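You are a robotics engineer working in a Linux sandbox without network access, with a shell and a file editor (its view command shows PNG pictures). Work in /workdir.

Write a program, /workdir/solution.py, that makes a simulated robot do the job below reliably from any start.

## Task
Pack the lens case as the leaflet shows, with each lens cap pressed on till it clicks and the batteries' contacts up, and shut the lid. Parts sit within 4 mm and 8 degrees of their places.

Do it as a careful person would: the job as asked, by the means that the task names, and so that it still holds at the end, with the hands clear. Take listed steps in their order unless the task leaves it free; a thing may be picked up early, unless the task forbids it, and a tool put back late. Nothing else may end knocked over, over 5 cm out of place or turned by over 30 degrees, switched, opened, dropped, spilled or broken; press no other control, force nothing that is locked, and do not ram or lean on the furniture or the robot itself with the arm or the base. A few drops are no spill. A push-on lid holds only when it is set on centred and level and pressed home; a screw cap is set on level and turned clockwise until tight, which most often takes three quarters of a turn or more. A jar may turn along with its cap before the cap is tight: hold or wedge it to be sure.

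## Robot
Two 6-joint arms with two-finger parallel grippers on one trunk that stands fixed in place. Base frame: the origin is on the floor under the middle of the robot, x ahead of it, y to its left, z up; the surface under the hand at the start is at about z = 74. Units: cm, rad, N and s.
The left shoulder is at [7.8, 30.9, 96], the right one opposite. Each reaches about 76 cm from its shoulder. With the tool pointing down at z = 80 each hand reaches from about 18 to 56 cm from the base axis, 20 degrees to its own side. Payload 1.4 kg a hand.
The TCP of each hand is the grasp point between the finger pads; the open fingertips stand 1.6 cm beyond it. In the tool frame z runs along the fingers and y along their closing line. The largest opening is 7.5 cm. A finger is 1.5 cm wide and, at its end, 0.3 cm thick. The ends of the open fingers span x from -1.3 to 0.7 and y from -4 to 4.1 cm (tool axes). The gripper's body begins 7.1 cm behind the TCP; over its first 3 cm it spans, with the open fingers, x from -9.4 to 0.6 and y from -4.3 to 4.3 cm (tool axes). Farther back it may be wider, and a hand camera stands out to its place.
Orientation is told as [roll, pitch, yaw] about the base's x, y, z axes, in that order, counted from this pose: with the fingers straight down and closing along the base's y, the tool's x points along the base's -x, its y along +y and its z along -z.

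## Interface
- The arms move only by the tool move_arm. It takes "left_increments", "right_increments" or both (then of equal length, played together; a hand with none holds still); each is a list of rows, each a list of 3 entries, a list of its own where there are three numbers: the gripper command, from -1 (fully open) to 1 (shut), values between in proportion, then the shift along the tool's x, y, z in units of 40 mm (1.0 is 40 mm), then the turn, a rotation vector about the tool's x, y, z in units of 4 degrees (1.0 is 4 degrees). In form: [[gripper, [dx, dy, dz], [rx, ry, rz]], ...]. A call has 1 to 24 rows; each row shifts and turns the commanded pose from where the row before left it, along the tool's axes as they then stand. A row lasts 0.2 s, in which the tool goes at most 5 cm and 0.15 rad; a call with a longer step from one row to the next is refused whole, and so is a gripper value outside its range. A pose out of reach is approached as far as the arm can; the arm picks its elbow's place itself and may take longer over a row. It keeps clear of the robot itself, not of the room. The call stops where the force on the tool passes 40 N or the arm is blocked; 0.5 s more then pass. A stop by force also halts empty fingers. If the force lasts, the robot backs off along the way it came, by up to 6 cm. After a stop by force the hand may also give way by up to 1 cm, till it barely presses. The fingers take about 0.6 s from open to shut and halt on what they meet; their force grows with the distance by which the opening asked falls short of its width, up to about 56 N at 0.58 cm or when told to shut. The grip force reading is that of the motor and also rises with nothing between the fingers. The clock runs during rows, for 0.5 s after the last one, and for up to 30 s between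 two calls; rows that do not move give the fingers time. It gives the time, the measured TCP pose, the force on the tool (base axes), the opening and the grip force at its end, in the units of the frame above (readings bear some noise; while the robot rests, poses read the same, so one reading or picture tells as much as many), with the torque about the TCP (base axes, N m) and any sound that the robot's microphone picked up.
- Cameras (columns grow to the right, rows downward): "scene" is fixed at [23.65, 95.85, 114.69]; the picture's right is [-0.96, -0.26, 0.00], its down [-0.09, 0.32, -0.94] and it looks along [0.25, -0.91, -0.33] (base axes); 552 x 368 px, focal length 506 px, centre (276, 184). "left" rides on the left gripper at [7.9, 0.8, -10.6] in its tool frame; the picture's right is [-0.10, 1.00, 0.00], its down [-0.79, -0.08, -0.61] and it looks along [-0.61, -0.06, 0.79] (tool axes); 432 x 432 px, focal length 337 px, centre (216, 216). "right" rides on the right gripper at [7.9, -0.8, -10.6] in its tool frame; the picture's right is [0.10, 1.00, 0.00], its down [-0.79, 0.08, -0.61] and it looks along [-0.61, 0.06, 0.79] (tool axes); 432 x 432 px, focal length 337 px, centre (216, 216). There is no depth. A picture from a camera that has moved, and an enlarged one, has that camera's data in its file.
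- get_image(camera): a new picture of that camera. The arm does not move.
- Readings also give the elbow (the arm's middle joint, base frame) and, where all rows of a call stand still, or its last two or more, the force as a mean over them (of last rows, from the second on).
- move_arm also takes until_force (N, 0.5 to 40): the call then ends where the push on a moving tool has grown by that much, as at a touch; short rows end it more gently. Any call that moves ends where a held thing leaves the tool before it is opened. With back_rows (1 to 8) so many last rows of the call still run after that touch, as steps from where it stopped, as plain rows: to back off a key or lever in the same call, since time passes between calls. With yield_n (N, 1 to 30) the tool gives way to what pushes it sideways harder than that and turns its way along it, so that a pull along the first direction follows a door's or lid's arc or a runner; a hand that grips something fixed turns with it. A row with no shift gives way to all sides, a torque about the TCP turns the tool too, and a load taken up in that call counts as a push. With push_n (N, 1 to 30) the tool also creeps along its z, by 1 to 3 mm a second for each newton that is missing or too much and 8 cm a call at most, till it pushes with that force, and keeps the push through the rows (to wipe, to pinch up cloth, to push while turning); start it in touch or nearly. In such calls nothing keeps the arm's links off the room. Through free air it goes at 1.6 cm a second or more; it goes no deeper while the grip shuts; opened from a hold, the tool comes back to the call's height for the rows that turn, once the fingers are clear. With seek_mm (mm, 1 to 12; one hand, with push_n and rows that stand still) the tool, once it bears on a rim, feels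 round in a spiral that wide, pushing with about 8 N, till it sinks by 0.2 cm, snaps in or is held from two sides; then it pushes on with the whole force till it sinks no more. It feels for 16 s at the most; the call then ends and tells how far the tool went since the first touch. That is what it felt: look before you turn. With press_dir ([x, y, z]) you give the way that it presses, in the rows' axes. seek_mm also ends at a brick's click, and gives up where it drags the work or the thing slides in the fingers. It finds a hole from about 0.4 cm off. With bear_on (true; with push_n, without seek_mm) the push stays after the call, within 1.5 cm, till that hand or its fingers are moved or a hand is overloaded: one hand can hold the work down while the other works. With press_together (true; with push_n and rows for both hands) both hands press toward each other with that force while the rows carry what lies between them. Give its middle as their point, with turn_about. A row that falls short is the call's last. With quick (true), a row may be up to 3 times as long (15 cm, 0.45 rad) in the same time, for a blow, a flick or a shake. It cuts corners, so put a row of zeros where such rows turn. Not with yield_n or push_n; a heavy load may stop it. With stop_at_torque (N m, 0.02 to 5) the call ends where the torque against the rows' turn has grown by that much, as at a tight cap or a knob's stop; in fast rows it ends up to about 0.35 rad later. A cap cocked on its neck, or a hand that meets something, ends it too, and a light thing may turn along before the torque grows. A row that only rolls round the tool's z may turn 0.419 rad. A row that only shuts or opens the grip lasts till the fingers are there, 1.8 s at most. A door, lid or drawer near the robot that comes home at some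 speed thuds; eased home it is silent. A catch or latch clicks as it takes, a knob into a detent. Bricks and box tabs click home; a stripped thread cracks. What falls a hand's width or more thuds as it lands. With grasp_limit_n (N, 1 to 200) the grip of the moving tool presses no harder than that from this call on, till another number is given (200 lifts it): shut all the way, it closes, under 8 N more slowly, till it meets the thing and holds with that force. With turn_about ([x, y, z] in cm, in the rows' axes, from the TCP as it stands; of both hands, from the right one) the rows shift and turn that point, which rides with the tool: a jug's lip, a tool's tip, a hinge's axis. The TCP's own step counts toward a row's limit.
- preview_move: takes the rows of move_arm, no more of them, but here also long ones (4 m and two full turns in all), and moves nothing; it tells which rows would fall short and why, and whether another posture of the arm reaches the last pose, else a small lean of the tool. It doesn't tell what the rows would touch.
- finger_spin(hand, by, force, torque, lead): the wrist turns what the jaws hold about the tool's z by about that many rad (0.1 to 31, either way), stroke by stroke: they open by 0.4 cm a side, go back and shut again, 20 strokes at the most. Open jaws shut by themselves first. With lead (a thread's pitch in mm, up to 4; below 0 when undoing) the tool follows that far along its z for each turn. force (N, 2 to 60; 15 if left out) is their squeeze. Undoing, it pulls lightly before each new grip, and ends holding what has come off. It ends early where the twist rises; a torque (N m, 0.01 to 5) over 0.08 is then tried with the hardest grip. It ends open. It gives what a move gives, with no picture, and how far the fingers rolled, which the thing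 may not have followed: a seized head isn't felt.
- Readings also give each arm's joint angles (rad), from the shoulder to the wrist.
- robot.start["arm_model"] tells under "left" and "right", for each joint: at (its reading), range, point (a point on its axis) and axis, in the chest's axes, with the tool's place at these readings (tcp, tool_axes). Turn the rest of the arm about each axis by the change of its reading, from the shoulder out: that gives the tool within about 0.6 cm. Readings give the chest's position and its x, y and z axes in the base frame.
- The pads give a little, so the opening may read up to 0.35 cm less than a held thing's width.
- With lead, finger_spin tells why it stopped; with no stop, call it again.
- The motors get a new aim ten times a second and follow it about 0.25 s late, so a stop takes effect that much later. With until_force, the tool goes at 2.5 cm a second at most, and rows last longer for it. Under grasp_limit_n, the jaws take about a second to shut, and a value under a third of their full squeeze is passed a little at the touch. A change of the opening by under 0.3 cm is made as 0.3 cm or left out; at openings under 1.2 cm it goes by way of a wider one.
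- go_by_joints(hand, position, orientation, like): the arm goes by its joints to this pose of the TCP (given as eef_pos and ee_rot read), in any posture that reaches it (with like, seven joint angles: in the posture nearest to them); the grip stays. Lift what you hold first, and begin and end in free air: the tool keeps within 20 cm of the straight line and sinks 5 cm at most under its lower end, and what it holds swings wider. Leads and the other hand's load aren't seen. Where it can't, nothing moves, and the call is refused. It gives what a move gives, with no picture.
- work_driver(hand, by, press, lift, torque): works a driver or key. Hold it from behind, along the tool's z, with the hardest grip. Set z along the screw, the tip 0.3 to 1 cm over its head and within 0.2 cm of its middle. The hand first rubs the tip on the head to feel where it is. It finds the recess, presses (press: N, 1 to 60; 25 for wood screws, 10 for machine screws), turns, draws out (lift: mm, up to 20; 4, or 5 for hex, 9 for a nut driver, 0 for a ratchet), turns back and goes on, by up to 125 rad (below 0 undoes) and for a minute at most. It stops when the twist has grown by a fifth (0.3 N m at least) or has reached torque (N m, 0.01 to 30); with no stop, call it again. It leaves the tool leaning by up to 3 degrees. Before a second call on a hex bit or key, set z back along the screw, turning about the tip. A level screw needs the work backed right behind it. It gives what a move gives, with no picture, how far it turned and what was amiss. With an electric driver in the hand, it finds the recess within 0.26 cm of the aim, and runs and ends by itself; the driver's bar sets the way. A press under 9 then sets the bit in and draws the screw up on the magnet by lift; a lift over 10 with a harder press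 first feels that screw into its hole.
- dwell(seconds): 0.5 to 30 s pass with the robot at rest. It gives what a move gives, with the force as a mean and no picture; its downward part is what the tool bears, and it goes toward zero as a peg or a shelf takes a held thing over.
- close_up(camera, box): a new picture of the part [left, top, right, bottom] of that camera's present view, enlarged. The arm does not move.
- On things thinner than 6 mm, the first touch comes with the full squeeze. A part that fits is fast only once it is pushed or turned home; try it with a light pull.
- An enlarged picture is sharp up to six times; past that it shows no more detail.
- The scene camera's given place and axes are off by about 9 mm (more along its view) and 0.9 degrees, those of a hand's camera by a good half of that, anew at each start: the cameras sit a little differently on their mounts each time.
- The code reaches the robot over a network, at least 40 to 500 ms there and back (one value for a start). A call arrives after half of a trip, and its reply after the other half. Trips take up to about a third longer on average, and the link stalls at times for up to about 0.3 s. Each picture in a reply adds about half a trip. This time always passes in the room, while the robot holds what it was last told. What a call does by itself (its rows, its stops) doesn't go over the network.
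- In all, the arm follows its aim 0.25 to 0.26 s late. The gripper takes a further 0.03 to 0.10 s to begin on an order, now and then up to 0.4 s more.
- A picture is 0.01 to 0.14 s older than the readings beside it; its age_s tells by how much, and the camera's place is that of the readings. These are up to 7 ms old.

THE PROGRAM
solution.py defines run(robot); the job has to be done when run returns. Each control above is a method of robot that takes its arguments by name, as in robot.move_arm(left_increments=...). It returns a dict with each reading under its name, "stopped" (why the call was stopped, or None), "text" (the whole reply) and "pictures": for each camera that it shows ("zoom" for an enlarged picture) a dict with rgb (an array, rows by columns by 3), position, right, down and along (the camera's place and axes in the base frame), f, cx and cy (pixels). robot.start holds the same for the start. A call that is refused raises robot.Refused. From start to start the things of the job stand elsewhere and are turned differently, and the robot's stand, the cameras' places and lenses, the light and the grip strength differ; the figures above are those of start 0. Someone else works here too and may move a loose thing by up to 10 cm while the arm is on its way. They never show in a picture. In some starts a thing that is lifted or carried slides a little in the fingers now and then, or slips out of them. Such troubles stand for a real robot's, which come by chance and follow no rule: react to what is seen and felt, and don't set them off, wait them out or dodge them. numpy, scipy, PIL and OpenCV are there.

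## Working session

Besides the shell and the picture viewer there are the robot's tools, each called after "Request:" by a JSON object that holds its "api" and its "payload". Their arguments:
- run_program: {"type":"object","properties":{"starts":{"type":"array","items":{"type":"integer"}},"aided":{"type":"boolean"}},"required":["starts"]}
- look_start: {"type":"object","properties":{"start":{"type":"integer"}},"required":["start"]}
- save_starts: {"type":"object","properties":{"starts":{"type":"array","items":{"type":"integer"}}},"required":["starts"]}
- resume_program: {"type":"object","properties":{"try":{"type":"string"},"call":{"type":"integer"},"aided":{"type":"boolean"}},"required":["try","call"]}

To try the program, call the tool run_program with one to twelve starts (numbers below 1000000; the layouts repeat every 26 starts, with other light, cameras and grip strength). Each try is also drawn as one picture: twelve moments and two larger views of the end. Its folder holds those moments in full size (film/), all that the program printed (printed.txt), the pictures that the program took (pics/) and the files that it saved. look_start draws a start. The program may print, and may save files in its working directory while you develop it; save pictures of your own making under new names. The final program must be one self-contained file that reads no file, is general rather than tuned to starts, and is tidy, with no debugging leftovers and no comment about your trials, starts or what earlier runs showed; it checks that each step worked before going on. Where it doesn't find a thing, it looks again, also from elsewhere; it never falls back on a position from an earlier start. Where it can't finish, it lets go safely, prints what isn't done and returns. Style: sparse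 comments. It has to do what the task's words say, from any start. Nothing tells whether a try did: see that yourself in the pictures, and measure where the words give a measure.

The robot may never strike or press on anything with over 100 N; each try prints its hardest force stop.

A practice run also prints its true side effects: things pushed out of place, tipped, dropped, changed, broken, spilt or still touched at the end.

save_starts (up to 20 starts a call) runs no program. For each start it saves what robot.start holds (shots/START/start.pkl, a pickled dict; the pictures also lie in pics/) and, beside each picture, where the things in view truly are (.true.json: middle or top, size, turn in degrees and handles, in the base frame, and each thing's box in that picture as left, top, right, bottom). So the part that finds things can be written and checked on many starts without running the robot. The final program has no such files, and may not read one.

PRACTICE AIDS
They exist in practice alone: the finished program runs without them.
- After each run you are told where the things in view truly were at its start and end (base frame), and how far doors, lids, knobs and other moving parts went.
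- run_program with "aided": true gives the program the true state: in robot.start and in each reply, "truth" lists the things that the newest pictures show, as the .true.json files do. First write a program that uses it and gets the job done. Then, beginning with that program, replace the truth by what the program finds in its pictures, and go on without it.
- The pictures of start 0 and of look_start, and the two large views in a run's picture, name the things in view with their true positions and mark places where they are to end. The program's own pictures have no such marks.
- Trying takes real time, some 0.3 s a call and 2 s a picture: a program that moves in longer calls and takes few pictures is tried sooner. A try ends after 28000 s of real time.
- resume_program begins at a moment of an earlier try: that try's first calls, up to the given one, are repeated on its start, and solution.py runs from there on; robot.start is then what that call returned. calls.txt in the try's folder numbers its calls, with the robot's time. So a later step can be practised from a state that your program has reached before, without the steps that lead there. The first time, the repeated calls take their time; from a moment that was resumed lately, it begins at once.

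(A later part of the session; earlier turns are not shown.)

```bash
cd /workdir; grep -n -i "grey" runs/060_start111/log.txt | cut -c1-220; ls runs/060_start111/dbg | grep -i seat; grep -n -i "grey" runs/060_start116/log.txt | cut -c1-220; ls runs/060_start116/dbg | grep -i seat; cat src/c_models.py
```

```text
114:[387 798s] MOVE grey filter left tilt 8 8 lean 0 0 cost 1.5 from [46.96 14.25] err 0.1 SEAT
118:[401 826s] DROPPED grey filter row 8 of 19 at [41.33  6.94 87.46] lean 0
119:[401 826s] !! the grey filter has slipped out
121:[402 827s]   search True [('grey filter', 'none')] leaflet True
122:[404 829s]   sightings grey filter [([41.6, 7.2, 76.5], 90), ([51.3, 4.0, 77.2], 21), ([42.1, 9.2, 76.3], 86)] TRUE [([41.5, 6.9, 76.5], 0)]
129:[418 865s]   sightings grey filter [([43.4, 14.5, 77.4], 34), ([28.3, -4.6, 77.5], 137), ([40.1, 8.2, 77.4], 152)] TRUE [([41.5, 6.9, 76.5], 0)]
136:[437 923s]   sightings grey filter [([46.6, 14.8, 77.2], 110), ([42.4, 8.0, 76.4], 90), ([32.6, 4.9, 77.1], 67)] TRUE [([41.5, 6.9, 76.5], 0)]
141:[446 948s]   search True [('grey filter', 9.36)] leaflet True
142:[446 948s] MOVE grey filter left tilt 13 15 lean 27 0 cost 1.6 from [32.55  4.33] err 9.36 aside [27.39 27.73]
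144:[449 962s] !! the grey filter is not where it was thought to be
146:[452 967s]   search True [('grey filter', 'none')] leaflet True
147:[454 970s]   sightings grey filter [([35.9, 15.2, 77.3], 32), ([31.7, 3.4, 76.3], 98), ([43.7, 1.8, 80.6], 139), ([43.9, 6.3, 81.1], 122)] TRUE [([41.5, 6.9, 76.5], 0)]
154:[467 1008s]   search True [('grey filter', 3.7)] leaflet True
155:[467 1008s] MOVE grey filter left tilt 0 0 lean 0 0 cost 2.1 from [43.52  3.81] err 3.7 aside [37.01 20.78]
157:[478 1036s] !! the grey filter is not where it was thought to be
159:[481 1041s]   search True [('grey filter', 'none')] leaflet True
160:[484 1051s]   sightings grey filter [([32.7, 4.9, 77.4], 133), ([41.7, 7.0, 76.5], 0)] TRUE [([41.5, 6.9, 76.5], 0)]
163:[488 1062s]   search True [('grey filter', 10.25)] leaflet True
164:[488 1062s] MOVE grey filter left tilt 20 0 lean 20 0 cost 2.1 from [31.76  3.83] err 10.25 aside [33.18 25.95]
166:[491 1076s] !! the grey filter has moved
168:[494 1081s] MOVE grey filter left tilt 26 5 lean 24 0 cost 2.4 from [31.14  2.69] err 11.23 aside [34.73 23.09]
170:[497 1090s] !! the grey filter has moved
172:[500 1095s] MOVE grey filter left tilt 27 10 lean 22 0 cost 2.7 from [29.25  2.87] err 12.94 aside [30.9  18.61]
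176:[509 1115s] !! the grey filter has slipped out
178:[512 1120s]   search True [('grey filter', 'none')] leaflet True
179:[514 1122s]   sightings grey filter [([27.5, -2.3, 81.1], 54)] TRUE [([41.5, 6.9, 76.5], 0)]
182:[519 1136s]   search True [('grey filter', 18.5)] leaflet True
183:[519 1136s] MOVE grey filter right tilt 16 20 lean 31 0 cost 1.8 from [28.41 -6.11] err 18.5 aside [ 53.95 -45.76]
185:[528 1161s] !! the grey filter is not where it was thought to be
187:[531 1166s]   search True [('grey filter', 'none')] leaflet True
188:[533 1170s]   sightings grey filter [([27.9, -2.8, 81.2], 49), ([28.6, -7.6, 80.9], 156), ([30.7, -3.5, 80.5], 74), ([28.8, -16.8, 80.8], 19), ([28.4, -12.4, 81.0], 154)] TRUE [([41.5, 6.9, 76.5], 0)]
193:[541 1194s]   search True [('grey filter', 18.67)] leaflet True
194:[541 1194s] MOVE grey filter right tilt 26 10 lean 32 0 cost 1.7 from [29.78 -7.58] err 18.67 aside [ 40.71 -42.45]
196:[544 1206s] !! the grey filter is not where it was thought to be
198:[545 1207s]   search True [('grey filter', 'none')] leaflet True
199:[547 1210s]   sightings grey filter [([28.5, -7.1, 80.9], 23), ([28.0, -12.4, 77.4], 64), ([30.4, -21.4, 80.8], 22), ([30.0, -4.4, 80.9], 64), ([28.1, -3.1, 80.9], 23), ([28.9, -17.1, 80.9], 20)] TRUE [([41.5, 6.9, 7
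202:[551 1222s]   search True [('grey filter', 16.92)] leaflet True
203:[551 1222s] MOVE grey filter right tilt 3 25 lean 22 0 cost 2.3 from [28.4  -3.73] err 16.92 aside [ 55.74 -42.56]
205:[555 1239s] !! the grey filter has moved
207:[558 1244s] MOVE grey filter right tilt 18 5 lean 23 0 cost 2.5 from [28.6 -6.4] err 18.57 aside [ 40.04 -39.07]
209:[568 1264s] !! the grey filter is not where it was thought to be
211:[571 1270s]   search True [('grey filter', 'none')] leaflet True
212:[573 1274s]   sightings grey filter [([31.8, -8.0, 80.7], 104), ([29.5, -8.2, 81.2], 47), ([29.1, -14.2, 81.0], 65), ([32.5, -14.9, 80.7], 155)] TRUE [([41.5, 6.9, 76.5], 0)]
215:[577 1285s]   search True [('grey filter', 17.78)] leaflet True
216:[577 1285s] MOVE grey filter right tilt 15 10 lean 24 0 cost 1.4 from [31.03 -7.42] err 17.78 aside [ 31.22 -36.57]
218:[580 1302s] !! the grey filter is not where it was thought to be
220:[583 1306s]   search True [('grey filter', 'none')] leaflet True
0192_seat.jpg
0221_seat.jpg
0245_seat.jpg
0267_seat.jpg
0387_seat.jpg
0585_seat.jpg
0588_seat.jpg
0612_seat.jpg
0627_seat.jpg
0630_seat.jpg
0676_seat.jpg
0697_seat.jpg
113:[401 786s] MOVE grey filter left tilt 0 0 lean 0 0 cost 1.4 from [47.95 21.91] err 0.1 SEAT
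116:[412 809s] DROPPED grey filter row 12 of 16 at [37.21  9.05 85.72] lean 0
117:[412 809s] !! the grey filter has slipped out
119:[413 810s]   search True [('grey filter', 'none')] leaflet True
0186_seat.jpg
0230_seat.jpg
0257_seat.jpg
0282_seat.jpg
0401_seat.jpg
0415_seat.jpg
0418_seat.jpg
1610_seat.jpg
1659_seat.jpg
1684_seat.jpg


# The things of the job. A part's frame is at the middle of its foot, the case's at the middle of its foam's top,
# with x along the hinge and y toward it.

ANY = (0, 0, 0)
ON_DARK = {'red': (1, -0.3, -0.3), 'yellow': (1, 0.8, -0.4), 'green': (-0.3, 1, 0.1), 'white': (1, 1, 1),
           'orange': (1, 0.5, -0.2), 'blue': (0, 0.4, 1), 'grey': (1, 1, 1)}
ON_TABLE = {'red': (1, -0.6, -0.4), 'yellow': (0.6, 0.4, -1), 'green': (-0.65, 1, -0.35), 'white': (1, 0.6, 0.2),
            'orange': (1, 0, -1), 'blue': (-1, 0, 1), 'grey': (-1, 0, 1), 'gold': (0.5, 0.3, -1),
            'black': (0.45, -0.25, -1)}
HUES = {'red': ((0.55, -0.15), (2, 0.1)), 'yellow': ((0.15, 0.5), (0.35, 1.6)), 'green': ((-0.4, 0.25), (-1.6, 1.4)),
        'white': ((-0.25, -0.25), (0.15, 0.15))}
LENSES = {'red': (5.5, 4.8, -10.72), 'yellow': (5.1, 5.2, -3.42), 'green': (4.7, 5.5, 3.88), 'white': (4.3, 5.8, 11.18)}
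FILTERS = {'orange': -11.5, 'blue': -7.5, 'grey': -3.5}
RACK_SLOTS, RACK_FLOOR = (-4.2, 0, 4.2), 0.6
WELL_Y, SLOT_Y, POCKET_Y, POCKETS = 4.2, -3.8, -4.0, (3.5, 10.3)
FOAM, DEPTH = TABLE + 3.8, 3.0
HINGE, LID_LENGTH, LID_DEPTH = 8.9, 17.6, 4.4
LID_OPEN, LID_AJAR = 108 * DEG, 60 * DEG
CAP_HEIGHT, CAP_DEPTH = 1.4, 1.1


def has_hue(logs, colour, within=0.3):
    """HUES gives each paint's range of (red - green, green - blue); yellow is paler still in full sun."""
    a, b = np.array(HUES[colour])
    chroma = -np.diff(logs, axis=-1) - a
    bleached = np.clip(logs.max(-1) - 0.3, 0, 0.3) * (colour == 'yellow')
    return norm(chroma - np.clip(chroma @ (b - a) / ((b - a) @ (b - a)), -bleached, 1)[..., None] * (b - a)) < within


def case_edges():
    labels = [marking(oblong(x, 0.7, -0.15, 2.65, 0.76, 0.33), ON_DARK[c]) for c, (_, _, x) in LENSES.items()]
    labels += [marking(oblong(x, -7.34, -0.15, 2.24, 0.94, 0.33), ON_DARK[c]) for c, x in FILTERS.items()]
    return Edges(*labels, marking(oblong(0, 0, -0.15, 29.98, 16.37, 0.8), (-1, -0.1, 0.5)))


def bevelled_top(radius, height, count, step):
    """The outline of a round top with a bevelled edge: either of the bevel's rims, as the view has it."""
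    place, tangent, out = circle(0, 0, height, radius, count)
    bevel = unit(out + EZ)
    return (edge_rows(place - 0.12 * EZ, tangent, bevel, bevel, out, unit(step)),
            edge_rows(place - 0.12 * out, tangent, bevel, EZ, bevel - 0.07 * EZ, unit(step)))


def lens_edges(colour, count):
    r, h = LENSES[colour][0] / 2, LENSES[colour][1]
    place, tangent, out = circle(0, 0, h - 1.3, r + 0.04, count)
    return Edges(edge_rows(place, tangent, unit(out + EZ), unit(out + 0.3 * EZ), out - 0.07 * EZ, unit(ON_TABLE[colour])),
                 side_edge(circle(0, 0, h - 2, r + 0.03, count), ON_DARK[colour]),
                 side_edge(circle(0, 0, h - 1.25, r - 0.22, count), ON_DARK[colour], -1),
                 side_edge(circle(0, 0, 0.36, r - 0.02, count // 2), ON_TABLE['black']),
                 *bevelled_top(r - 0.31, h + 0.02, count // 2, ON_TABLE['black']))


def cap_edges(colour, count, step=None):
    r, step = LENSES[colour][0] / 2, step or ON_TABLE[colour]
    return Edges(*bevelled_top(r, CAP_HEIGHT, count, step), side_edge(circle(0, 0, 0, r, count), step))


def contact_edges(spacing):
    return [marking(oblong(x, 0, 5.22, 0.4, 0.81, spacing), ON_TABLE['gold']) for x in (-0.81, 0, 0.81)]


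def battery_edges(spacing, step=ON_TABLE['white']):
    return Edges(*contact_edges(spacing), top_edge(oblong(0, 0, 5.1, 3.78, 2.18, 1.6 * spacing), step),
                 side_edge(oblong(0, 0, 0.1, 3.78, 2.18, 1.6 * spacing), step))


def battery_marks():
    """What tells a battery's ends apart: the contacts, and two lines of print near them on each broad face."""
    x, face, z = grid(span(1.3, 0.1), (-1, 1), (3.02, 4.12))
    return Edges(*contact_edges(0.2), edge_rows(np.c_[x, 1.1 * face, z], EZ, EX, face[:, None] * EY, 0 * EZ, ANY))


def rack_edges(spacing):
    outline = [edge(oblong(0, 0, z, 13, 7.2, spacing), (1, 0.2, -1)) for edge, z in ((top_edge, 2), (side_edge, 0))]
    return Edges(*outline)


def box_lines(size, spacing, least=3):
    """For each of a box's twelve edges: points, their tangent, and the two faces that meet there."""
    axes, half = np.eye(3), np.array(size) / 2
    for k, first, second in zip(*grid(range(3), (-1, 1), (-1, 1))):
        a, b = first * axes[k - 1], second * axes[k - 2]
        along = np.linspace(-0.8, 0.8, int(max(size[k] / spacing, least)))[:, None]
        yield (a + b + EZ + axes[k] * along) * half - 0.02 * (a + b), axes[k], a, b


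def drum_lines(radius, heights, end, count):
    """The same for a cylinder's rim at one end, and for its side taken as count flat strips."""
    place, tangent, out = circle(0, 0, 0, radius, count)
    wide = (np.pi / count + 0.02) * tangent
    return [(place - 0.05 * out + end * EZ, tangent, out, np.sign(end - heights[0]) * EZ)] \
        + [(place + z * EZ, EZ, out + wide, out - wide) for z in heights]


def outline_edges(lines, step):
    """Edges that count where just one of their two faces is seen."""
    return [edge_rows(place, tangent, unit(a + b), *faces[::order], unit(step)) for place, tangent, a, b in lines
            for faces in [(a - 0.1 * b, b - 0.1 * a)] for order in (1, -1)]


def box_edges(size, spacing):
    """All twelve edges of a box, each seen while one of its two faces is."""
    return Edges(*[edge_rows(place, tangent, unit(a + b), front, back, ANY)
                   for place, tangent, a, b in box_lines(size, spacing, 7) for front, back in ((a, 0 * a), (b, a))])


def tumbled_edges(kind, colour, size, count, step=None):
    """A part's outline and marks as seen from any side."""
    r, h, spacing = size[0] / 2, size[2], 18 / count
    step = step or (ANY if kind == 'lens' or colour in ('', 'grey') else ON_TABLE[colour])
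    if kind == 'lens':
        lines = drum_lines(r, np.arange(0.7, h - 2, 2 * spacing), 0.3, count)
        marks = outline_edges(drum_lines(r - 0.31, [h - 0.6], h - 0.05, count), ANY)
        marks += [side_edge(circle(0, 0, h - 2, r + 0.03, count), ON_DARK[colour]), marking(circle(0, 0, h, r - 0.68, count // 2), ANY)]
        for radius, back in ((r + 0.04, EZ), (r - 0.25, -EZ)):
            place, tangent, out = circle(0, 0, h - 1.27, radius, count)
            marks.append(edge_rows(place, tangent, unit(EZ - 0.3 * out), out, back, unit(ON_DARK[colour])))
    elif kind == 'cap':
        lines = drum_lines(r, [0.45], 0.03, count) + drum_lines(r, [0.95], h - 0.05, count)
        place, tangent, out = circle(0, 0, h - 0.1, r - 0.04, count // 2)
        marks = [edge_rows(*circle(0, 0, 0, r - 0.3, count), -EZ, 0 * EZ, ANY), edge_rows(place, tangent, unit(out - EZ), out, -EZ, ANY)]
    elif kind == 'filter':
        lines, window = box_lines(size, spacing), Edges(marking(oblong(0, 0, 0.2, 3.5, 3.5, spacing), -np.array(ON_DARK[colour])))
        marks = [window.moved(shift(z=h / 2) @ turn(1, angle)) for angle in (np.pi / 2, -np.pi / 2)]
    else:
        lines, marks = box_lines(size - [0.06, 0.06, 0], spacing), contact_edges(spacing) * (count > 12)
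    return Edges(*outline_edges(lines, step), *marks)


def finger_edges():
    outer = np.array([[0.64, 3.945, 1.6], [0.655, 4.42, -1.16], [0.685, 5.76, -4.41]])
    inner = np.array([[0.48, 3.742, 1.6], [-0.53, 3.75, 1.63], [-1.83, 3.77, 0.26], [-4.94, 3.96, -3.32]])
    lines = [(a, b, 8, EY) for a, b in zip(outer, outer[1:])] + [(a, b, 6, -EY) for a, b in zip(inner, inner[1:])]
    rows = []
    for mirror in ([1, 1, 1], [1, -1, 1]):
        for a, b, count, out in lines + [(outer[0], inner[0], 3, EZ)]:
            place = a + (b - a) * np.linspace(0.15, 0.85, count)[:, None]
            rows.append(edge_rows(place * mirror, unit(b - a) * mirror, out * mirror, unit(EX - EZ), 0 * EZ,
                                  unit([-0.7, -1, -1.3])))
    return Edges(*rows)


def gripper_hulls(width):
    """Convex pieces of the gripper as its own camera sees it, in the tool frame."""
    front = [[0.65, 0.2, 1.63], [0.6, 0, 1.63], [-0.55, 0, 1.65], [-1.85, 0, 0.3], [-3.1, 0.05, -1.2], [0.67, 0.7, -1.2]]
    back = [[-3.1, 0.05, -1.2], [0.67, 0.7, -1.2], [-5, 0.2, -3.3], [-9.5, 0.4, -4.3], [0.7, 2.8, -5.8], [0.7, 0.3, -6.5]]
    hulls = [(np.array(piece) + [0, width / 2, 0]) * [1, sign, 1] for piece in (front, back) for sign in (1, -1)]
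    return hulls + [np.c_[tuple(grid([0.8, -9.5], [-6.5, 6.5], [-5.9, -10]))]]


def lid_edges():
    """The lid's outline against whatever lies beyond it, and its label."""
    rows = [edge_rows(place - HINGE * EY, tangent, unit(a + b), *faces, unit(ON_TABLE['orange']))
            for place, tangent, a, b in box_lines((31, 17.4, 3.9), 1.0) if (a + b)[1] < 1 for faces in ((a, b), (b, a))]
    return Edges(*rows, marking(oblong(0, 0.2 - HINGE, 3.9, 10.15, 3.05, 0.6), ON_TABLE['blue']))


CASE_EDGES, FINGER_EDGES, LID_EDGES = case_edges(), finger_edges(), lid_edges()


class Solid:
    """A box, given by its pose and its ranges, whose upright corners are rounded by radius."""

    def __init__(self, pose, xs, ys, zs, radius=0.0, owner=None):
        ranges = np.array([xs, ys, zs], float)
        self.pose, self.half = pose @ shift(*ranges.mean(1)), np.ptp(ranges, axis=1) / 2
        self.radius, self.owner, self.inverse = float(radius), owner, inv(self.pose)
        self.core, self.reach = (self.half - [radius, radius, 0])[:, None], np.abs(self.pose[:3, :3]) @ self.half

    def distance(self, points):
        shape, inverse = points.shape[:-1], self.inverse.astype(points.dtype)
        x, y, z = np.abs(inverse[:3, :3] @ points.reshape(-1, 3).T + inverse[:3, 3:]) - self.core.astype(points.dtype)
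        side = np.sqrt(np.maximum(x, 0) ** 2 + np.maximum(y, 0) ** 2) + np.minimum(np.maximum(x, y), 0) - self.radius
        return (np.sqrt(np.maximum(side, 0) ** 2 + np.maximum(z, 0) ** 2) + np.minimum(np.maximum(side, z), 0)).reshape(shape)

    def corners(self, margin=0.0):
        if self.radius:
            return apply(self.pose, np.vstack([circle(0, 0, z * self.half[2], self.radius + margin, 20)[0] for z in (-1, 1)]))
        return apply(self.pose, np.c_[tuple(grid(*[(-h, h) for h in self.half + [margin, margin, 0]]))])

    def blocks(self, eye, points, margin=0.0):
        a, b = [p @ self.inverse[:3, :3].T + self.inverse[:3, 3] for p in (eye, points)]
        half = self.half + margin - [0.1 * self.radius, 0.1 * self.radius, 0]
        ray = np.where(np.abs(b - a) < 1e-9, 1e-9, b - a)
        near, far = (-half - a) / ray, (half - a) / ray
        return np.maximum(np.minimum(near, far).max(-1), 0) < np.minimum(np.maximum(near, far).min(-1), 0.995)


def lid_frame(case, angle):
    """At the hinge, with the shut lid lying along -y and rising along z."""
    return case @ shift(y=HINGE) @ turn(0, -angle)


def case_solids(case, angle=LID_OPEN):
    lid = lid_frame(case, angle)
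    return [Solid(case, (-15.5, 15.5), (-8.7, 8.9), (-3.8, 0), owner='case'),
            Solid(case, (-4.8, 4.8), (-11.4, -8.7), (-2.8, -0.6), owner='case'),
            Solid(lid, (-15.5, 15.5), (-LID_LENGTH, 0), (0, LID_DEPTH), owner='lid'),
            Solid(lid, (-2, 2), (-LID_LENGTH - 0.6, -LID_LENGTH), (-1.2, 1.5), owner='lid')]


class Thing:
    """A loose thing. Its pose is None while it hasn't been found. Once packed it has a seat in the case's frame;
    in the rack, a slot in the rack's. A part that may not be standing upright on either counts as tumbled."""

    def __init__(self, kind, colour, size, model, rough, gap, period=0.0):
        self.kind, self.colour, self.size = kind, colour, np.array(size, float)
        self.model, self.rough, self.gap, self.period = model, rough, gap, period
        self.name, self.middle = f'{colour} {kind}'.strip(), shift(z=size[2] / 2)
        self.close = cap_edges(colour, 64, ANY) if kind == 'cap' else battery_edges(0.2, ANY) if kind == 'battery' else model
        self.pose, self.last_pose, self.seat, self.slot, self.tumbled, self.failures = None, None, None, None, False, 0

    def any_side(self, count, step=None):
        return tumbled_edges(self.kind, self.colour, self.size, count, step)

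    def attitudes(self):
        """Poses of all kinds about the origin as the middle."""
        yaw, lean, spin = grid(np.arange(0, 360, 15), np.arange(0, 181, 22.5), np.arange(0, 180 if self.period else 1, 30))
        distinct = (lean % 180 > 0) | (spin == 0) & (yaw < 180 * bool(self.period) + 1)
        return (turn(2, yaw * DEG) @ turn(1, lean * DEG) @ turn(2, spin * DEG) @ inv(self.middle))[distinct]

    def lowest(self, poses):
        return apply(poses, self.solid(shift()).corners())[..., 2].min(-1)

    def solid(self, pose=None):
        x, y, z = self.size
        return Solid(self.pose if pose is None else pose, (-x / 2, x / 2), (-y / 2, y / 2), (0, z),
                     0.0 if self.period else x / 2, self)

    def seats(self):
        if self.kind == 'battery':
            return [shift(x, POCKET_Y, -DEPTH) for x in POCKETS]
        if self.kind == 'filter':
            return [shift(FILTERS[self.colour], SLOT_Y, -DEPTH)]
        _, height, x = LENSES[self.colour]
        return [shift(x, WELL_Y, (height - CAP_DEPTH) * (self.kind == 'cap') - DEPTH)]

    def plausible(self, view, poses):
        """Those of the poses at which a point or two of the thing would have about the right colour."""
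        if self.kind == 'cap':
            return poses[has_hue(view.colours(shift(z=CAP_HEIGHT), poses[:, :3, 3]), self.colour, 0.45)]
        if self.kind == 'lens' and self.colour != 'white':
            toward = unit((view.pose[:3, 3] - poses[:, :3, 3]) * [1, 1, 0]) * (self.size[0] / 2 - 0.05)
            return poses[np.any([has_hue(view.colours(shift(z=self.size[2] - drop), poses[:, :3, 3] + toward * out),
                                         self.colour, 0.4) for drop, out in ((1.4, 1), (1.1, 0.9), (1.7, 1.1))], 0)]
        if self.kind == 'rack':
            logs = [view.colours(shift(x, y, 2), poses[:, :3, 3]) for x, y in zip(*grid(span(2, 2), span(2, 2)))]
            poses = poses[np.sum([log[:, 0] > log[:, 2] + 0.1 for log in logs], 0) >= 4]
        if self.kind == 'battery':
            gold = [view.colours(shift(x, y, 5.2), poses[:, :3, 3]) @ unit(ON_TABLE['gold'])
                    for x, y in ((0, 0), (0.7, 0.7), (-0.7, 0.7), (0.7, -0.7), (-0.7, -0.7))]
            poses = poses[gold[0] > np.sort(gold[1:], 0)[2] + 0.08]
        return (poses[:, None] @ turn(2, np.arange(0, self.period + 0.01, 0.21))).reshape(-1, 4, 4)

    def shows_paint(self, view, pose):
        """False where the picture shows another colour on a cap, or on the near side of a lens's ring."""
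        if self.period:
            return True
        r, h = self.size[0] / 2, self.size[2]
        place, _, out = circle(0, 0, h - 1.6, r, 60) if self.kind == 'lens' else circle(0, 0, h / 2, r / 2, 60)
        near = (unit((inv(pose) @ view.pose)[:3, 3] - place) * out).sum(1) > (0.25 if self.kind == 'lens' else -1)
        logs = view.colours(pose, place[near])
        return has_hue(logs, self.colour, 0.55).sum() >= 0.3 * np.isfinite(logs[:, 0]).sum()

    def painted(self, view, model, fit, within):
        if self.kind not in ('lens', 'cap'):
            return True
        rows = [k for k in fit.index if self.kind == 'cap' or 1 < self.size[2] - model.place[k, 2] < 2.1]
        logs = view.colours(fit.world, (model.place - (0.15 if self.kind == 'lens' else 0.4) * model.out)[rows])
        return has_hue(logs, self.colour, within).sum() > 0.5 * max(len(rows), 10)


def twins(part):
    """The turns of a part that leave it looking the same, but for those about its own z."""
    return part.middle @ turn(0, np.arange(4 if part.kind == 'filter' else 1) * np.pi / 2) @ inv(part.middle)


def make_parts():
    parts = [Thing('lens', c, (d, d, h), lens_edges(c, 64), lens_edges(c, 20), 0.3) for c, (d, h, _) in LENSES.items()]
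    parts += [Thing('cap', c, (d, d, CAP_HEIGHT), cap_edges(c, 64), cap_edges(c, 20), 0.35)
              for c, (d, _, _) in LENSES.items()]
    parts += [Thing('filter', c, (0.8, 5, 5), box_edges((0.8, 5, 5), 0.3), None, 0.2, np.pi) for c in FILTERS]
    return parts + [Thing('battery', '', (3.8, 2.2, 5.2), battery_edges(0.2), battery_edges(0.8), 0.22, np.pi)
                    for _ in POCKETS]


SHEET = turn(0, 63 * DEG) @ shift(y=14.85)


def leaflet_edges():
    """The three pictures of the shut case in the leaflet's lower row."""
    rows = []
    for x, slant, length, width in ((-5.1, -0.25, 8.2, 4.6), (4.9, -0.25, 8.2, 4.6), (15.0, 0, 9.0, 5.4)):
        place, tangent, out = oblong(0, 0, 0, length, width, 2.0)
        T = SHEET @ flat(x, -7.4, slant, 0)
        R = T[:3, :3].T
        rows.append(edge_rows(apply(T, place), tangent @ R, out @ R, EZ @ R, 0 * EZ, unit((1, -0.4, -0.7))))
    return Edges(*rows)
```

```bash
cd /workdir; sed -n 119,140p runs/060_start111/log.txt | cut -c1-220; sed -n 220,260p runs/060_start111/log.txt | cut -c1-200; sed -n 113,130p runs/060_start116/log.txt | cut -c1-200; cat dev/sh.py; cat dev/fall.py | head -40; cat dev/lib.py dev/feas.py
```

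```text
[401 826s] !! the grey filter has slipped out
[401 826s] RECOVER
[402 827s]   search True [('grey filter', 'none')] leaflet True
[404 829s]   sightings grey filter [([41.6, 7.2, 76.5], 90), ([51.3, 4.0, 77.2], 21), ([42.1, 9.2, 76.3], 86)] TRUE [([41.5, 6.9, 76.5], 0)]
[408 839s]   totals [np.float64(0.24)]
[408 839s]   make_out False ([41.6, 7.2, 76.5], 90) tumbled True TRUE [([41.5, 6.9, 76.5], 0)]
[412 847s]   totals [np.float64(0.08)]
[412 847s]   make_out False ([51.3, 4.0, 77.2], 21) tumbled True TRUE [([41.5, 6.9, 76.5], 0)]
[416 859s]   totals [np.float64(0.07)]
[416 859s]   make_out False ([42.1, 9.2, 76.3], 86) tumbled True TRUE [([41.5, 6.9, 76.5], 0)]
[418 865s]   sightings grey filter [([43.4, 14.5, 77.4], 34), ([28.3, -4.6, 77.5], 137), ([40.1, 8.2, 77.4], 152)] TRUE [([41.5, 6.9, 76.5], 0)]
[423 880s]   totals [np.float64(0.2)]
[423 880s]   make_out False ([43.4, 14.5, 77.4], 34) tumbled True TRUE [([41.5, 6.9, 76.5], 0)]
[429 900s]   totals [np.float64(0.14)]
[429 900s]   make_out False ([28.3, -4.6, 77.5], 137) tumbled True TRUE [([41.5, 6.9, 76.5], 0)]
[435 917s]   totals [np.float64(-0.01)]
[435 917s]   make_out False ([40.1, 8.2, 77.4], 152) tumbled True TRUE [([41.5, 6.9, 76.5], 0)]
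[437 923s]   sightings grey filter [([46.6, 14.8, 77.2], 110), ([42.4, 8.0, 76.4], 90), ([32.6, 4.9, 77.1], 67)] TRUE [([41.5, 6.9, 76.5], 0)]
[442 938s]   totals [np.float64(0.09)]
[442 938s]   make_out False ([46.6, 14.8, 77.2], 110) tumbled True TRUE [([41.5, 6.9, 76.5], 0)]
[446 948s]   totals [np.float64(0.59)]
[446 948s]   make_out True ([32.4, 5.5, 78.3], 27) tumbled True TRUE [([41.5, 6.9, 76.5], 0)]
[583 1306s]   search True [('grey filter', 'none')] leaflet True
[586 1308s]   seat True TRUE [-14.26   9.54  -0.8 ] yaw -31 tilt [0]
[589 1313s]   seat True TRUE [-14.26   9.54  -0.8 ] yaw -31 tilt [0]
[589 1313s]   search True [] leaflet True
[589 1313s] MOVE orange filter left tilt 0 0 lean 0 0 cost 1.8 from [45.93 10.14] err 0.09 SEAT
[593 1323s]   refit rack m0.89 s0.96 moved [-0.06  0.07 -0.1 ]
[598 1332s]   hold s0.95 n62 w4.94 shift [ 0. -0. -0.] turn [ 0.57 -0.25  0.24]
[602 1341s]   hold s1.00 n65 w4.94 shift [ 0.03 -0.01 -0.03] turn [ 0.28 -0.57  0.12]
[602 1341s]   sight elbow 1.10 est [0.07 0.27 7.27] TRUE [-0.04  0.2   7.3 ] yaw 0 tilt [1]
[605 1345s]   hold s0.97 n63 w4.94 shift [ 0.07  0.   -0.1 ] turn [ 0.13 -0.66  0.46]
[605 1345s]   sight elbow 1.17 est [-0.11  0.11  4.32] TRUE [-0.14  0.11  4.3 ] yaw -1 tilt [1]
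[608 1353s]   IN True h -0.02 [ 1.1 -1.2  4.5] TRUE [ 0.05 -0.1   0.  ] yaw 0 tilt [1]
[612 1358s]   seat True TRUE [ 0.05 -0.1   0.  ] yaw 0 tilt [0]
[612 1358s] MOVE battery right tilt 0 0 lean 0 0 cost 1.3 from [ 25.24 -40.66] err 0.27 SEAT
[616 1367s]   refit battery m0.84 s0.95 moved [-0.    0.    0.06]
[621 1375s]   hold s1.00 n58 w3.74 shift [-0.02  0.02  0.08] turn [ 0.22 -0.12 -0.2 ]
[624 1384s] DROPPED battery row 13 of 15 at [ 34.6  -23.84  83.97] lean 0
[624 1384s] !! the battery has slipped out
[624 1384s] RECOVER
[625 1386s]   search True [('battery', 'none')] leaflet True
[628 1389s]   seat False TRUE [2.24 1.14 2.8 ] yaw -5 tilt [0, 0]
[631 1395s]   seat True TRUE [2.24 1.14 2.8 ] yaw -5 tilt [0, 0]
[633 1402s]   sightings battery [([42.5, -30.9, 76.6], 0), ([34.2, -24.4, 79.6], 90), ([37.0, -27.7, 75.9], 90), ([31.4, -24.8, 78.7], 90), ([44.8, -23.7, 79.6], 90), ([35.5, -31.6, 75.9], 90), ([36.4
[638 1414s]   totals [np.float64(0.84)]
[638 1414s]   make_out True ([34.5, -23.7, 80.2], 0) tumbled True TRUE [([42.2, -30.9, 76.6], 0), ([34.4, -23.7, 80.2], 0)]
[638 1414s]   search True [] leaflet True
[638 1414s] MOVE battery right tilt 0 0 lean 0 0 cost 0.9 from [ 34.45 -23.73] err 0.07 aside [ 37.34 -38.72]
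[642 1430s]   refitT (0.88, 59, ([34.5, -23.6, 80.2], 0)) was ([34.5, -23.7, 80.2], 0) TRUE [([42.2, -30.9, 76.6], 0), ([34.4, -23.7, 80.2], 0)]
[647 1439s]   hold s0.96 n45 w2.14 shift [ 0.08  0.   -0.07] turn [ 0.22 -0.08  0.05]
[649 1445s]   hold s0.96 n45 w2.14 shift [ 0.13  0.01 -0.13] turn [ 0.   -0.18 -0.11]
[655 1456s]   refit battery m1.00 s1.00 moved [0.06 0.08 0.14]
[655 1456s] MOVE battery right tilt 0 0 lean 0 0 cost 1.5 from [ 42.44 -30.91] err 0.19 SEAT
[658 1460s]   refit battery m0.75 s0.92 moved [-0.01  0.08  0.01]
[663 1469s]   hold s1.00 n58 w3.74 shift [-0.05  0.03  0.03] turn [0.17 0.17 0.2 ]
[666 1472s]   hold s1.00 n58 w3.74 shift [-0.05  0.02  0.02] turn [0.13 0.18 0.19]
[666 1472s]   sight elbow 1.72 est [-0.05  0.06  6.96] TRUE [-0.03 -0.14  7.  ] yaw 0 tilt [0, 0]
[669 1475s]   hold s1.00 n58 w3.74 shift [-0.04  0.02  0.01] turn [0.2  0.18 0.25]
[669 1475s]   sight elbow 1.79 est [-0.01 -0.03  4.18] TRUE [-0.03 -0.14  4.2 ] yaw 0 tilt [1, 0]
[672 1483s]   IN True h -0.06 [-1.9 -0.8  5.2] TRUE [-0.03 -0.04  0.  ] yaw 0 tilt [1, 0]
[676 1488s]   seat True TRUE [-0.03 -0.04  0.  ] yaw 0 tilt [0, 0]
[676 1488s] MOVE battery right tilt 0 0 lean 0 0 cost 1.4 from [ 37.58 -38.7 ] err 0.22 SEAT
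[401 786s] MOVE grey filter left tilt 0 0 lean 0 0 cost 1.4 from [47.95 21.91] err 0.1 SEAT
[404 792s]   refit rack m0.73 s0.90 moved [0.08 0.12 0.04]
[409 801s]   hold s0.87 n46 w0.72 shift [ 0.09 -0.02 -0.06] turn [ 0.42 -0.03 -0.27]
[412 809s] DROPPED grey filter row 12 of 16 at [37.21  9.05 85.72] lean 0
[412 809s] !! the grey filter has slipped out
[412 809s] RECOVER
[413 810s]   search True [('grey filter', 'none')] leaflet True
[416 812s]   seat True TRUE [-8.12 -0.11  0.  ] yaw 0 tilt [43]
[419 817s]   seat True TRUE [-8.12 -0.11  0.  ] yaw 0 tilt [43]
[419 817s]   search True [] leaflet True
[419 817s] MOVE orange filter left tilt 0 0 lean 0 0 cost 1.6 from [48.73 17.89] err 0.22 SEAT
[422 825s]   refit rack m0.53 s0.71 moved [-0.02 -0.03  0.06]
[428 834s]   hold s1.00 n53 w0.75 shift [ 0.15 -0.   -0.12] turn [0.03 0.01 0.27]
[431 840s]   hold s1.00 n54 w0.75 shift [-0.   -0.04  0.02] turn [-0.28  0.36  0.04]
[431 840s]   sight elbow 1.33 est [-0.06  0.42  7.06] TRUE [-0.13  0.39  7.1 ] yaw 0 tilt [1]
[438 853s] !! the left hand met something
[438 853s] RECOVER
[442 857s]   hold s0.64 n35 w0.75 shift [ 0.29 -0.02  0.09] turn [ 0.22  1.72 -0.04]
import sys,glob,cv2,numpy as np
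d=sys.argv[1];a,b=int(sys.argv[2]),int(sys.argv[3]);pat=sys.argv[4] if len(sys.argv)>4 else ''
F=[f for f in sorted(glob.glob(f'/workdir/runs/{d}/dbg/*{pat}*.jpg')) if a<=int(f.split('/')[-1][:4])<=b][:12]
I=[cv2.imread(f) for f in F];c=min(4,len(I));I+=[I[0]*0]*(-len(I)%c)
cv2.imwrite('/workdir/view/a.png',np.vstack([np.hstack(I[i:i+c]) for i in range(0,len(I),c)]))
from lib import *
import collections
def wide(kinds):
    R=collections.defaultdict(list);t0=time.process_time()
    for f in sorted(glob.glob('/workdir/runs/0[3-9]*/views/*wide*')+glob.glob('/workdir/runs/0[3-9]*/views/*fallen*')):
        d=pickle.load(open(f,'rb'))
        if d['part'].split()[-1] not in kinds or 'known' not in d or 'extra' not in d: continue
        d,w,v=load_view(f);p=[p for p in w.parts if p.name==d['part'] and p.pose is None]
        if not p or 'lens case' not in d['known']: continue
        p=p[-1];p.tumbled=True
        if 'mid' in d: mid=d['mid'];p.last_pose=shift(*mid+[3,3,8])
        else:
            T=[t for t in d['truth'] if t['name']==tname(p)];p.last_pose=d['last']
            if not T: continue
            M=apply(w.case@inv(true_case(d['known']['lens case'])),np.array([t['centre'] for t in T]));mid=M[norm(M[:,:2]-p.last_pose[:2,3]).argmin()]
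            if norm(mid[:2]-p.last_pose[:2,3])>d['within'] or not np.isfinite(v.colours(shift(),mid[None])).all(): continue
        r=w.tumbled_sightings(v,p,d.get('within',14));e=[norm((T@p.middle)[:2,3]-mid[:2]) for T in r]
        k=next((i for i,x in enumerate(e) if x<1.8),None);R[p.kind].append('-' if k is None else str(min(k,9)))
    for k,ranks in R.items(): print(k,''.join(ranks),'| first',sum(r=='0' for r in ranks),'top3',sum(r in '012' for r in ranks),'of',len(ranks),'t %.0f'%(time.process_time()-t0))
for a in sys.argv[1:]: wide(a.split(','))
import sys,glob,pickle,json,time
sys.path.insert(0,'/workdir/dev')
import numpy as np
from common import sheet,camR,load,loadpic
for _f in sorted(glob.glob('/workdir/src/[a-y]_*.py')): exec(compile(open(_f).read(),_f,'exec'))
np.set_printoptions(precision=3,suppress=True,linewidth=170)
SIDE={'left':1,'right':-1}
def rq(h,a):
    s=SIDE[h];return np.array([-s*a[0],a[1],a[3],a[4],-s*(a[5]-np.pi/2),-s*a[6]])
class FakeArm:
    def __init__(s,h): s.side=SIDE[h];s.name=h;s.dq=np.zeros(6);s.mount=camera_mount(s.side);s.q=np.zeros(6);s.width=7.5
    def tool_at(s,q): return fk(s.side,q+s.dq)
    def view(s,l):
        s.q=rq(s.name,l['read'][s.name+'_joint angles']);s.width=l['read'][s.name+'_gripper_width'];v=View(l['pic'],s);v.rgb=l['pic']['rgb'];return v
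def draw(v,items,k=1,g=0.7):
    im=(255*(v.rgb/255.)**g).astype(np.uint8);im=cv2.resize(im,None,fx=k,fy=k,interpolation=cv2.INTER_CUBIC)
    for m,T,col in items:
        uv=v.pixels(apply(T,m.place[m.facing(inv(T)[:3,3])]))
        for p in uv[np.isfinite(uv[:,0])]:
            if abs(p).max()<3000: cv2.circle(im,(int((p[0]*k-.5)*16),int((p[1]*k-.5)*16)),14,col,-1,16,4)
    return im
def survey_log(s):
    f=glob.glob(f'/workdir/runs/009_start{s}/log.pkl')+glob.glob(f'/workdir/runs/011_start{s}/log.pkl')
    return pickle.load(open(f[0],'rb')) if f else None
def truth_db():
    import os
    if os.path.exists('/workdir/dev/truth.json'): return {int(k):v for k,v in json.load(open('/workdir/dev/truth.json')).items()}
    D={}
    for s in range(26):
        th={}
        for t in load(s)[1]+[t for l in survey_log(s) or [] for t in l['truth']]: th[(t['name'],round(t['centre'][0]),round(t['centre'][1]))]=t
        D[s]=list(th.values())
    json.dump(D,open('/workdir/dev/truth.json','w'));return D
import copy
class CalArm(FakeArm):
    def __init__(s,h,cal): s.side=SIDE[h];s.name=h;s.cal=cal
    def tool_at(s,q): return s.cal.tool(s.side,q)
    @property
    def mount(s): return s.cal.mount(s.side)
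def true_case(th):
    c=[t for t in th if t['name']=='lens case'][0];return flat(*c['centre'][:2],c['yaw']*DEG,FOAM)@shift(y=1.3)
def surveyed(s,verbose=False):
    A=survey_log(s);w=World();V=[];w.F=[]
    for h in('right','left'):
        a=CalArm(h,w.calibration);L=[a.view(l) for l in A if l['cam']==h];m=copy.copy(L[0]);m.log=np.mean([x.log for x in L],0)
        if not w.see_fingers(m): print('no fingers',h)
        for v in L: v.hide_gripper()
        V+=L;w.F.append(m)
    return w,V
def tname(t): return {'lens':f'{t.colour}-ringed lens','cap':f'{t.colour} lens cap','battery':'camera battery','rack':'filter rack','filter':f'{t.colour} filter'}[t.kind]
def calibrated(s):
    w,V=surveyed(s);w.calibration.x,w.calibration.P,_=pickle.load(open(f'/tmp/cal{s}.pkl','rb'));w.case_known=True
    th=truth_db()[s];G=w.case@inv(true_case(th));T={}
    for t in th: T.setdefault(t['name'],[]).append(G@flat(*t['centre'][:2],t.get('yaw',0)*DEG))
    return w,V,T
def load_view(fn):
    d=pickle.load(open(fn,'rb'));w=World();w.calibration.x=d['x'];w.case_known=True;w.lid=d['lid']
    for t,(p,k) in zip(w.parts+[w.rack],d['things']): t.pose,t.seat=p,k
    for t,e in zip(w.parts+[w.rack],d.get('extra',[])): t.slot,t.tumbled,t.last_pose=e
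    w.leaflet=d.get('leaflet')
    a=CalArm('left' if d['side']>0 else 'right',w.calibration);a.q=d['q'];a.width=d['width'];rgb=cv2.imdecode(d['png'],1)
    v=View(dict(f=d['f'],cx=d['centre'][0],cy=d['centre'][1],rgb=rgb),a);v.rgb=rgb;v.hide_gripper();v.n=int(fn.split('/')[-1][:4])
    d['thing']=next((t for t in w.parts+[w.rack] if t.name==d.get('part') and (t.kind!='battery' or 'seat' not in d or np.array_equal(t.seat,d['seat']))),None)
    return d,w,v
def tile(ims,c=4,fn='a'):
    ims=list(ims);c=min(c,len(ims));ims+=[ims[0]*0]*(-len(ims)%c);cv2.imwrite(f'/workdir/view/{fn}.png',np.vstack([np.hstack(ims[i:i+c]) for i in range(0,len(ims),c)])[...,::-1])
from lib import *
class FakeRobot:
    Refused=KeyboardInterrupt
    start={'stopped':None,'text':'','pictures':{h:{'position':np.zeros(3)} for h in ('left','right')}}
    for h,y in(('left',42),('right',-42)): start.update({h+'_ee_rot':[0,0,0],h+'_eef_pos':[25,y,102],h+'_gripper_width':7.5,h+'_ft_force':[0,0,0]})
def job_for(s):
    j=Packer(FakeRobot());w=j.world;th=truth_db()[s];w.calibration.put_case(true_case(th),.1);w.case_known=True
    for t in w.parts+[w.rack]:
        c=[x for x in th if x['name']==tname(t)]
        if t.kind=='battery' and t is w.parts[-1]: c=[x for x in c if norm(np.subtract(x['centre'][:2],c[0]['centre'][:2]))>3]
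        if c: t.pose=flat(*c[0]['centre'][:2],c[0]['yaw']*DEG,TABLE+RACK_FLOOR*(t.kind=='filter'))
    for t in w.loose('filter'): t.slot=inv(w.rack.pose)@t.pose
    l=[x for x in th if x['name']=='leaflet']
    if l: w.leaflet=flat(*l[0]['centre'][:2],l[0]['yaw']*DEG)@shift(y=-9.4)
    C=np.vstack([x.corners() for x in w.solids(('lid','leaflet'))])[:,:2];w.table=np.array([C.min(0),C.max(0)]);w.table[0,0]=25 if s in(6,8,9,15,17,18,19,21,23,25) else 30 if s in(3,10,20) else 20
    for a in j.arms: a.q=a.park.copy()
    return j
if __name__=='__main__':
  for s in map(int,sys.argv[1:]):
    j=job_for(s);w=j.world;t0=time.process_time();take,place=j.troubles(w.case,[])
    miss=[p.name for p in w.parts if p.pose is None]
    print(s,'unknown',miss,'| take',[p.name for p in w.parts if p.pose is not None and not take(p)],'| place',[p.name for p in w.parts[:-1] if not place(p)],'| lid',[round(float(plan_lid(a,w,w.case,w.parts)[0]),1) for a in j.arms],'t%.1f'%(time.process_time()-t0),flush=True)
def job_from(fn):
    j=job_for(0);w=j.world;S=pickle.load(open('/workdir/runs/'+fn,'rb'))
    w.calibration.x,w.calibration.P,w.leaflet,w.lid,w.table=S['x'],S['P'],S['leaflet'],S['lid'],S['table']
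    for t,(p,k) in zip(w.parts+[w.rack],S['things']): t.pose,t.seat=p,k
    for t,e in zip(w.parts+[w.rack],S.get('extra',[])): t.slot,t.tumbled,t.last_pose=e
    return j
```

```bash
cd /workdir; python - <<'E'
import cv2,numpy as np
F=['060_start111/dbg/0585_seat.jpg','060_start111/dbg/0588_seat.jpg','060_start116/dbg/0415_seat.jpg','060_start116/dbg/0418_seat.jpg','060_start111/dbg/0627_seat.jpg','060_start111/dbg/0630_seat.jpg','060_start111/dbg/0612_seat.jpg','060_start111/dbg/0676_seat.jpg']
I=[cv2.imread('runs/'+f) for f in F]
cv2.imwrite('view/a.png',np.vstack([np.hstack(I[:4]),np.hstack(I[4:])]))
E
cat src/b_edges.py | sed -n 1,140p; ls runs/*/views/*_seat.pkl | wc -l
```

```text
# Pictures, and models made of edge points that are matched against them.

def lookup(image, u, v):
    u, v = np.atleast_2d(u - 0.5).astype(np.float32), np.atleast_2d(v - 0.5).astype(np.float32)
    return cv2.remap(image, u, v, cv2.INTER_LINEAR, borderValue=(np.nan,) * 4)


class View:
    """A hand camera's picture as log colour; what the gripper hides is NaN."""

    def __init__(self, picture, arm):
        self.arm, self.q, self.width = arm, arm.q.copy(), arm.width
        self.f, self.centre = picture['f'], np.array([picture['cx'], picture['cy']])
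        rgb = np.asarray(picture['rgb'], np.float32)
        self.size = np.array(rgb.shape[1::-1])
        self.log = cv2.GaussianBlur(np.log((rgb + 12) / (330 - rgb)), (0, 0), 0.7)

    @property
    def tool(self):
        return self.arm.tool_at(self.q)

    @property
    def pose(self):
        return self.tool @ self.arm.mount

    def pixels(self, points):
        depth = np.where(points[..., 2:] > 1, points[..., 2:], np.nan)
        return points[..., :2] / depth * self.f + self.centre

    def hide(self, corners, margin):
        """Blanks the outline of a convex body whose corners are given in the camera's frame."""
        points = corners[:, :2] / np.maximum(corners[:, 2:], 0.5) * self.f + self.centre
        hull = cv2.convexHull(np.clip(points, -2e4, 2e4).astype(np.int32))
        mask = np.zeros(self.log.shape[:2], np.uint8)
        cv2.fillConvexPoly(mask, hull, 1)
        cv2.polylines(mask, [hull], True, 1, max(1, int(2 * margin * self.f)))
        self.log[mask > 0] = np.nan

    def hide_gripper(self, margin=0.012):
        for hull in gripper_hulls(self.width):
            self.hide(apply(inv(self.arm.mount), hull), margin)

    def without(self, solids):
        view = copy.copy(self)
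        view.log = self.log.copy()
        for solid in solids:
            view.hide(apply(inv(self.pose), solid.corners()), 0.01)
        return view

    def colours(self, T, points):
        """Log colour at points of a model whose pose in the world is T."""
        uv = np.nan_to_num(self.pixels(apply(inv(self.pose) @ T, points)), nan=-9)
        chunks = [lookup(self.log, *uv[k:k + 30000].T)[0] for k in range(0, len(uv), 30000)]
        return np.vstack(chunks + [np.zeros((0, 3))])


class Edges:
    """Each point has a place, a tangent, a way outward, a face that must be seen, one that must not,
    and the colour step expected from outside to inside (zero where any step will do)."""

    def __init__(self, *pieces):
        self.rows = np.vstack(pieces)
        self.place, self.tangent, self.out, self.front, self.back, self.step = np.split(self.rows, 6, 1)

    def moved(self, T):
        return edge_rows(apply(T, self.place), *[v @ T[:3, :3].T for v in (self.tangent, self.out, self.front, self.back)],
                         self.step)

    def facing(self, eye):
        ray = unit(eye[..., None, :] - self.place)
        return ((ray * self.front).sum(-1) > 0.12) & ((ray * self.back).sum(-1) <= 0.05)


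def edge_rows(*columns):
    return np.hstack(np.broadcast_arrays(*[np.atleast_2d(c) for c in columns]))


def circle(x, y, z, radius, count):
    a = np.arange(count) * 2 * np.pi / count
    out = np.c_[np.cos(a), np.sin(a), 0 * a]
    return out * radius + [x, y, z], np.cross(EZ, out), out


def oblong(x, y, z, length, width, spacing):
    parts = []
    for out, half, across in ((EX, length, width), (EY, width, length)):
        count = max(1, int(round(across / spacing)))
        along = (np.arange(count)[:, None] + 0.5 - count / 2) / count * (across - 0.1)
        for sign in (1, -1):
            tangent = np.cross(EZ, sign * out)
            parts.append(edge_rows([x, y, z] + sign * out * half / 2 + along * tangent, tangent, sign * out))
    return np.split(np.vstack(parts), 3, 1)


def marking(curve, step):
    return edge_rows(*curve, EZ, 0 * EZ, unit(step))


def top_edge(curve, step):
    place, tangent, out = curve
    return edge_rows(place, tangent, unit(out + EZ), EZ, out, unit(step))


def side_edge(curve, step, inside=1):
    """A level line on an upright face; inside is +1 where the inside lies above it."""
    place, tangent, out = curve
    return edge_rows(place, tangent, inside * unit(out - EZ), out, 0 * EZ, unit(step))


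def match(view, model, poses, gap):
    """For each pose in the world, how well the picture shows the model's steps, from -1 to 1."""
    if not len(poses):
        return np.zeros(0)
    channels, which = np.unique(model.step, axis=0, return_inverse=True)
    blur = max(0.3, 0.4 * gap * view.f / np.median(norm(poses[::17, :3, 3] - view.pose[:3, 3])))
    images = [cv2.GaussianBlur(view.log @ c.astype(np.float32) if c.any() else view.log, (0, 0), blur) for c in channels]
    lens = np.array([[view.f, 0, view.centre[0], 0], [0, view.f, view.centre[1], 0], [0, 0, 1, 0]])
    sums = []
    for start in range(0, len(poses), 2000):
        T = inv(view.pose) @ poses[start:start + 2000]
        P, eye = (lens @ T).astype(np.float32), inv(T)[:, :3, 3]
        eye = (eye / norm(eye)[:, None]).astype(np.float32)
        total, count, due = np.zeros((3, len(T)))
        for k, image in enumerate(images):
            pick = which.ravel() == k
            sides = []
            for sign in (-1, 1):
                X = np.c_[model.place[pick] + sign * gap * model.out[pick], np.ones(pick.sum())].T.astype(np.float32)
                depth = 1 / np.maximum(P[:, 2] @ X, 1e-3)
                sides.append(lookup(image, P[:, 0] @ X * depth, P[:, 1] @ X * depth))
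            step = sides[0] - sides[1] if image.ndim == 2 else 0.6 * norm(sides[0] - sides[1]) - 0.05
            facing = (eye @ model.front[pick].T.astype(np.float32) > 0.12) \
                & (eye @ model.back[pick].T.astype(np.float32) <= 0.05)
            seen = facing & (step == step)
            total += np.where(seen, np.clip(step * 3.3, -1, 1), 0).sum(1)
            count += seen.sum(1)
            due += facing.sum(1)
        sums.append([total, count, due])
827
```

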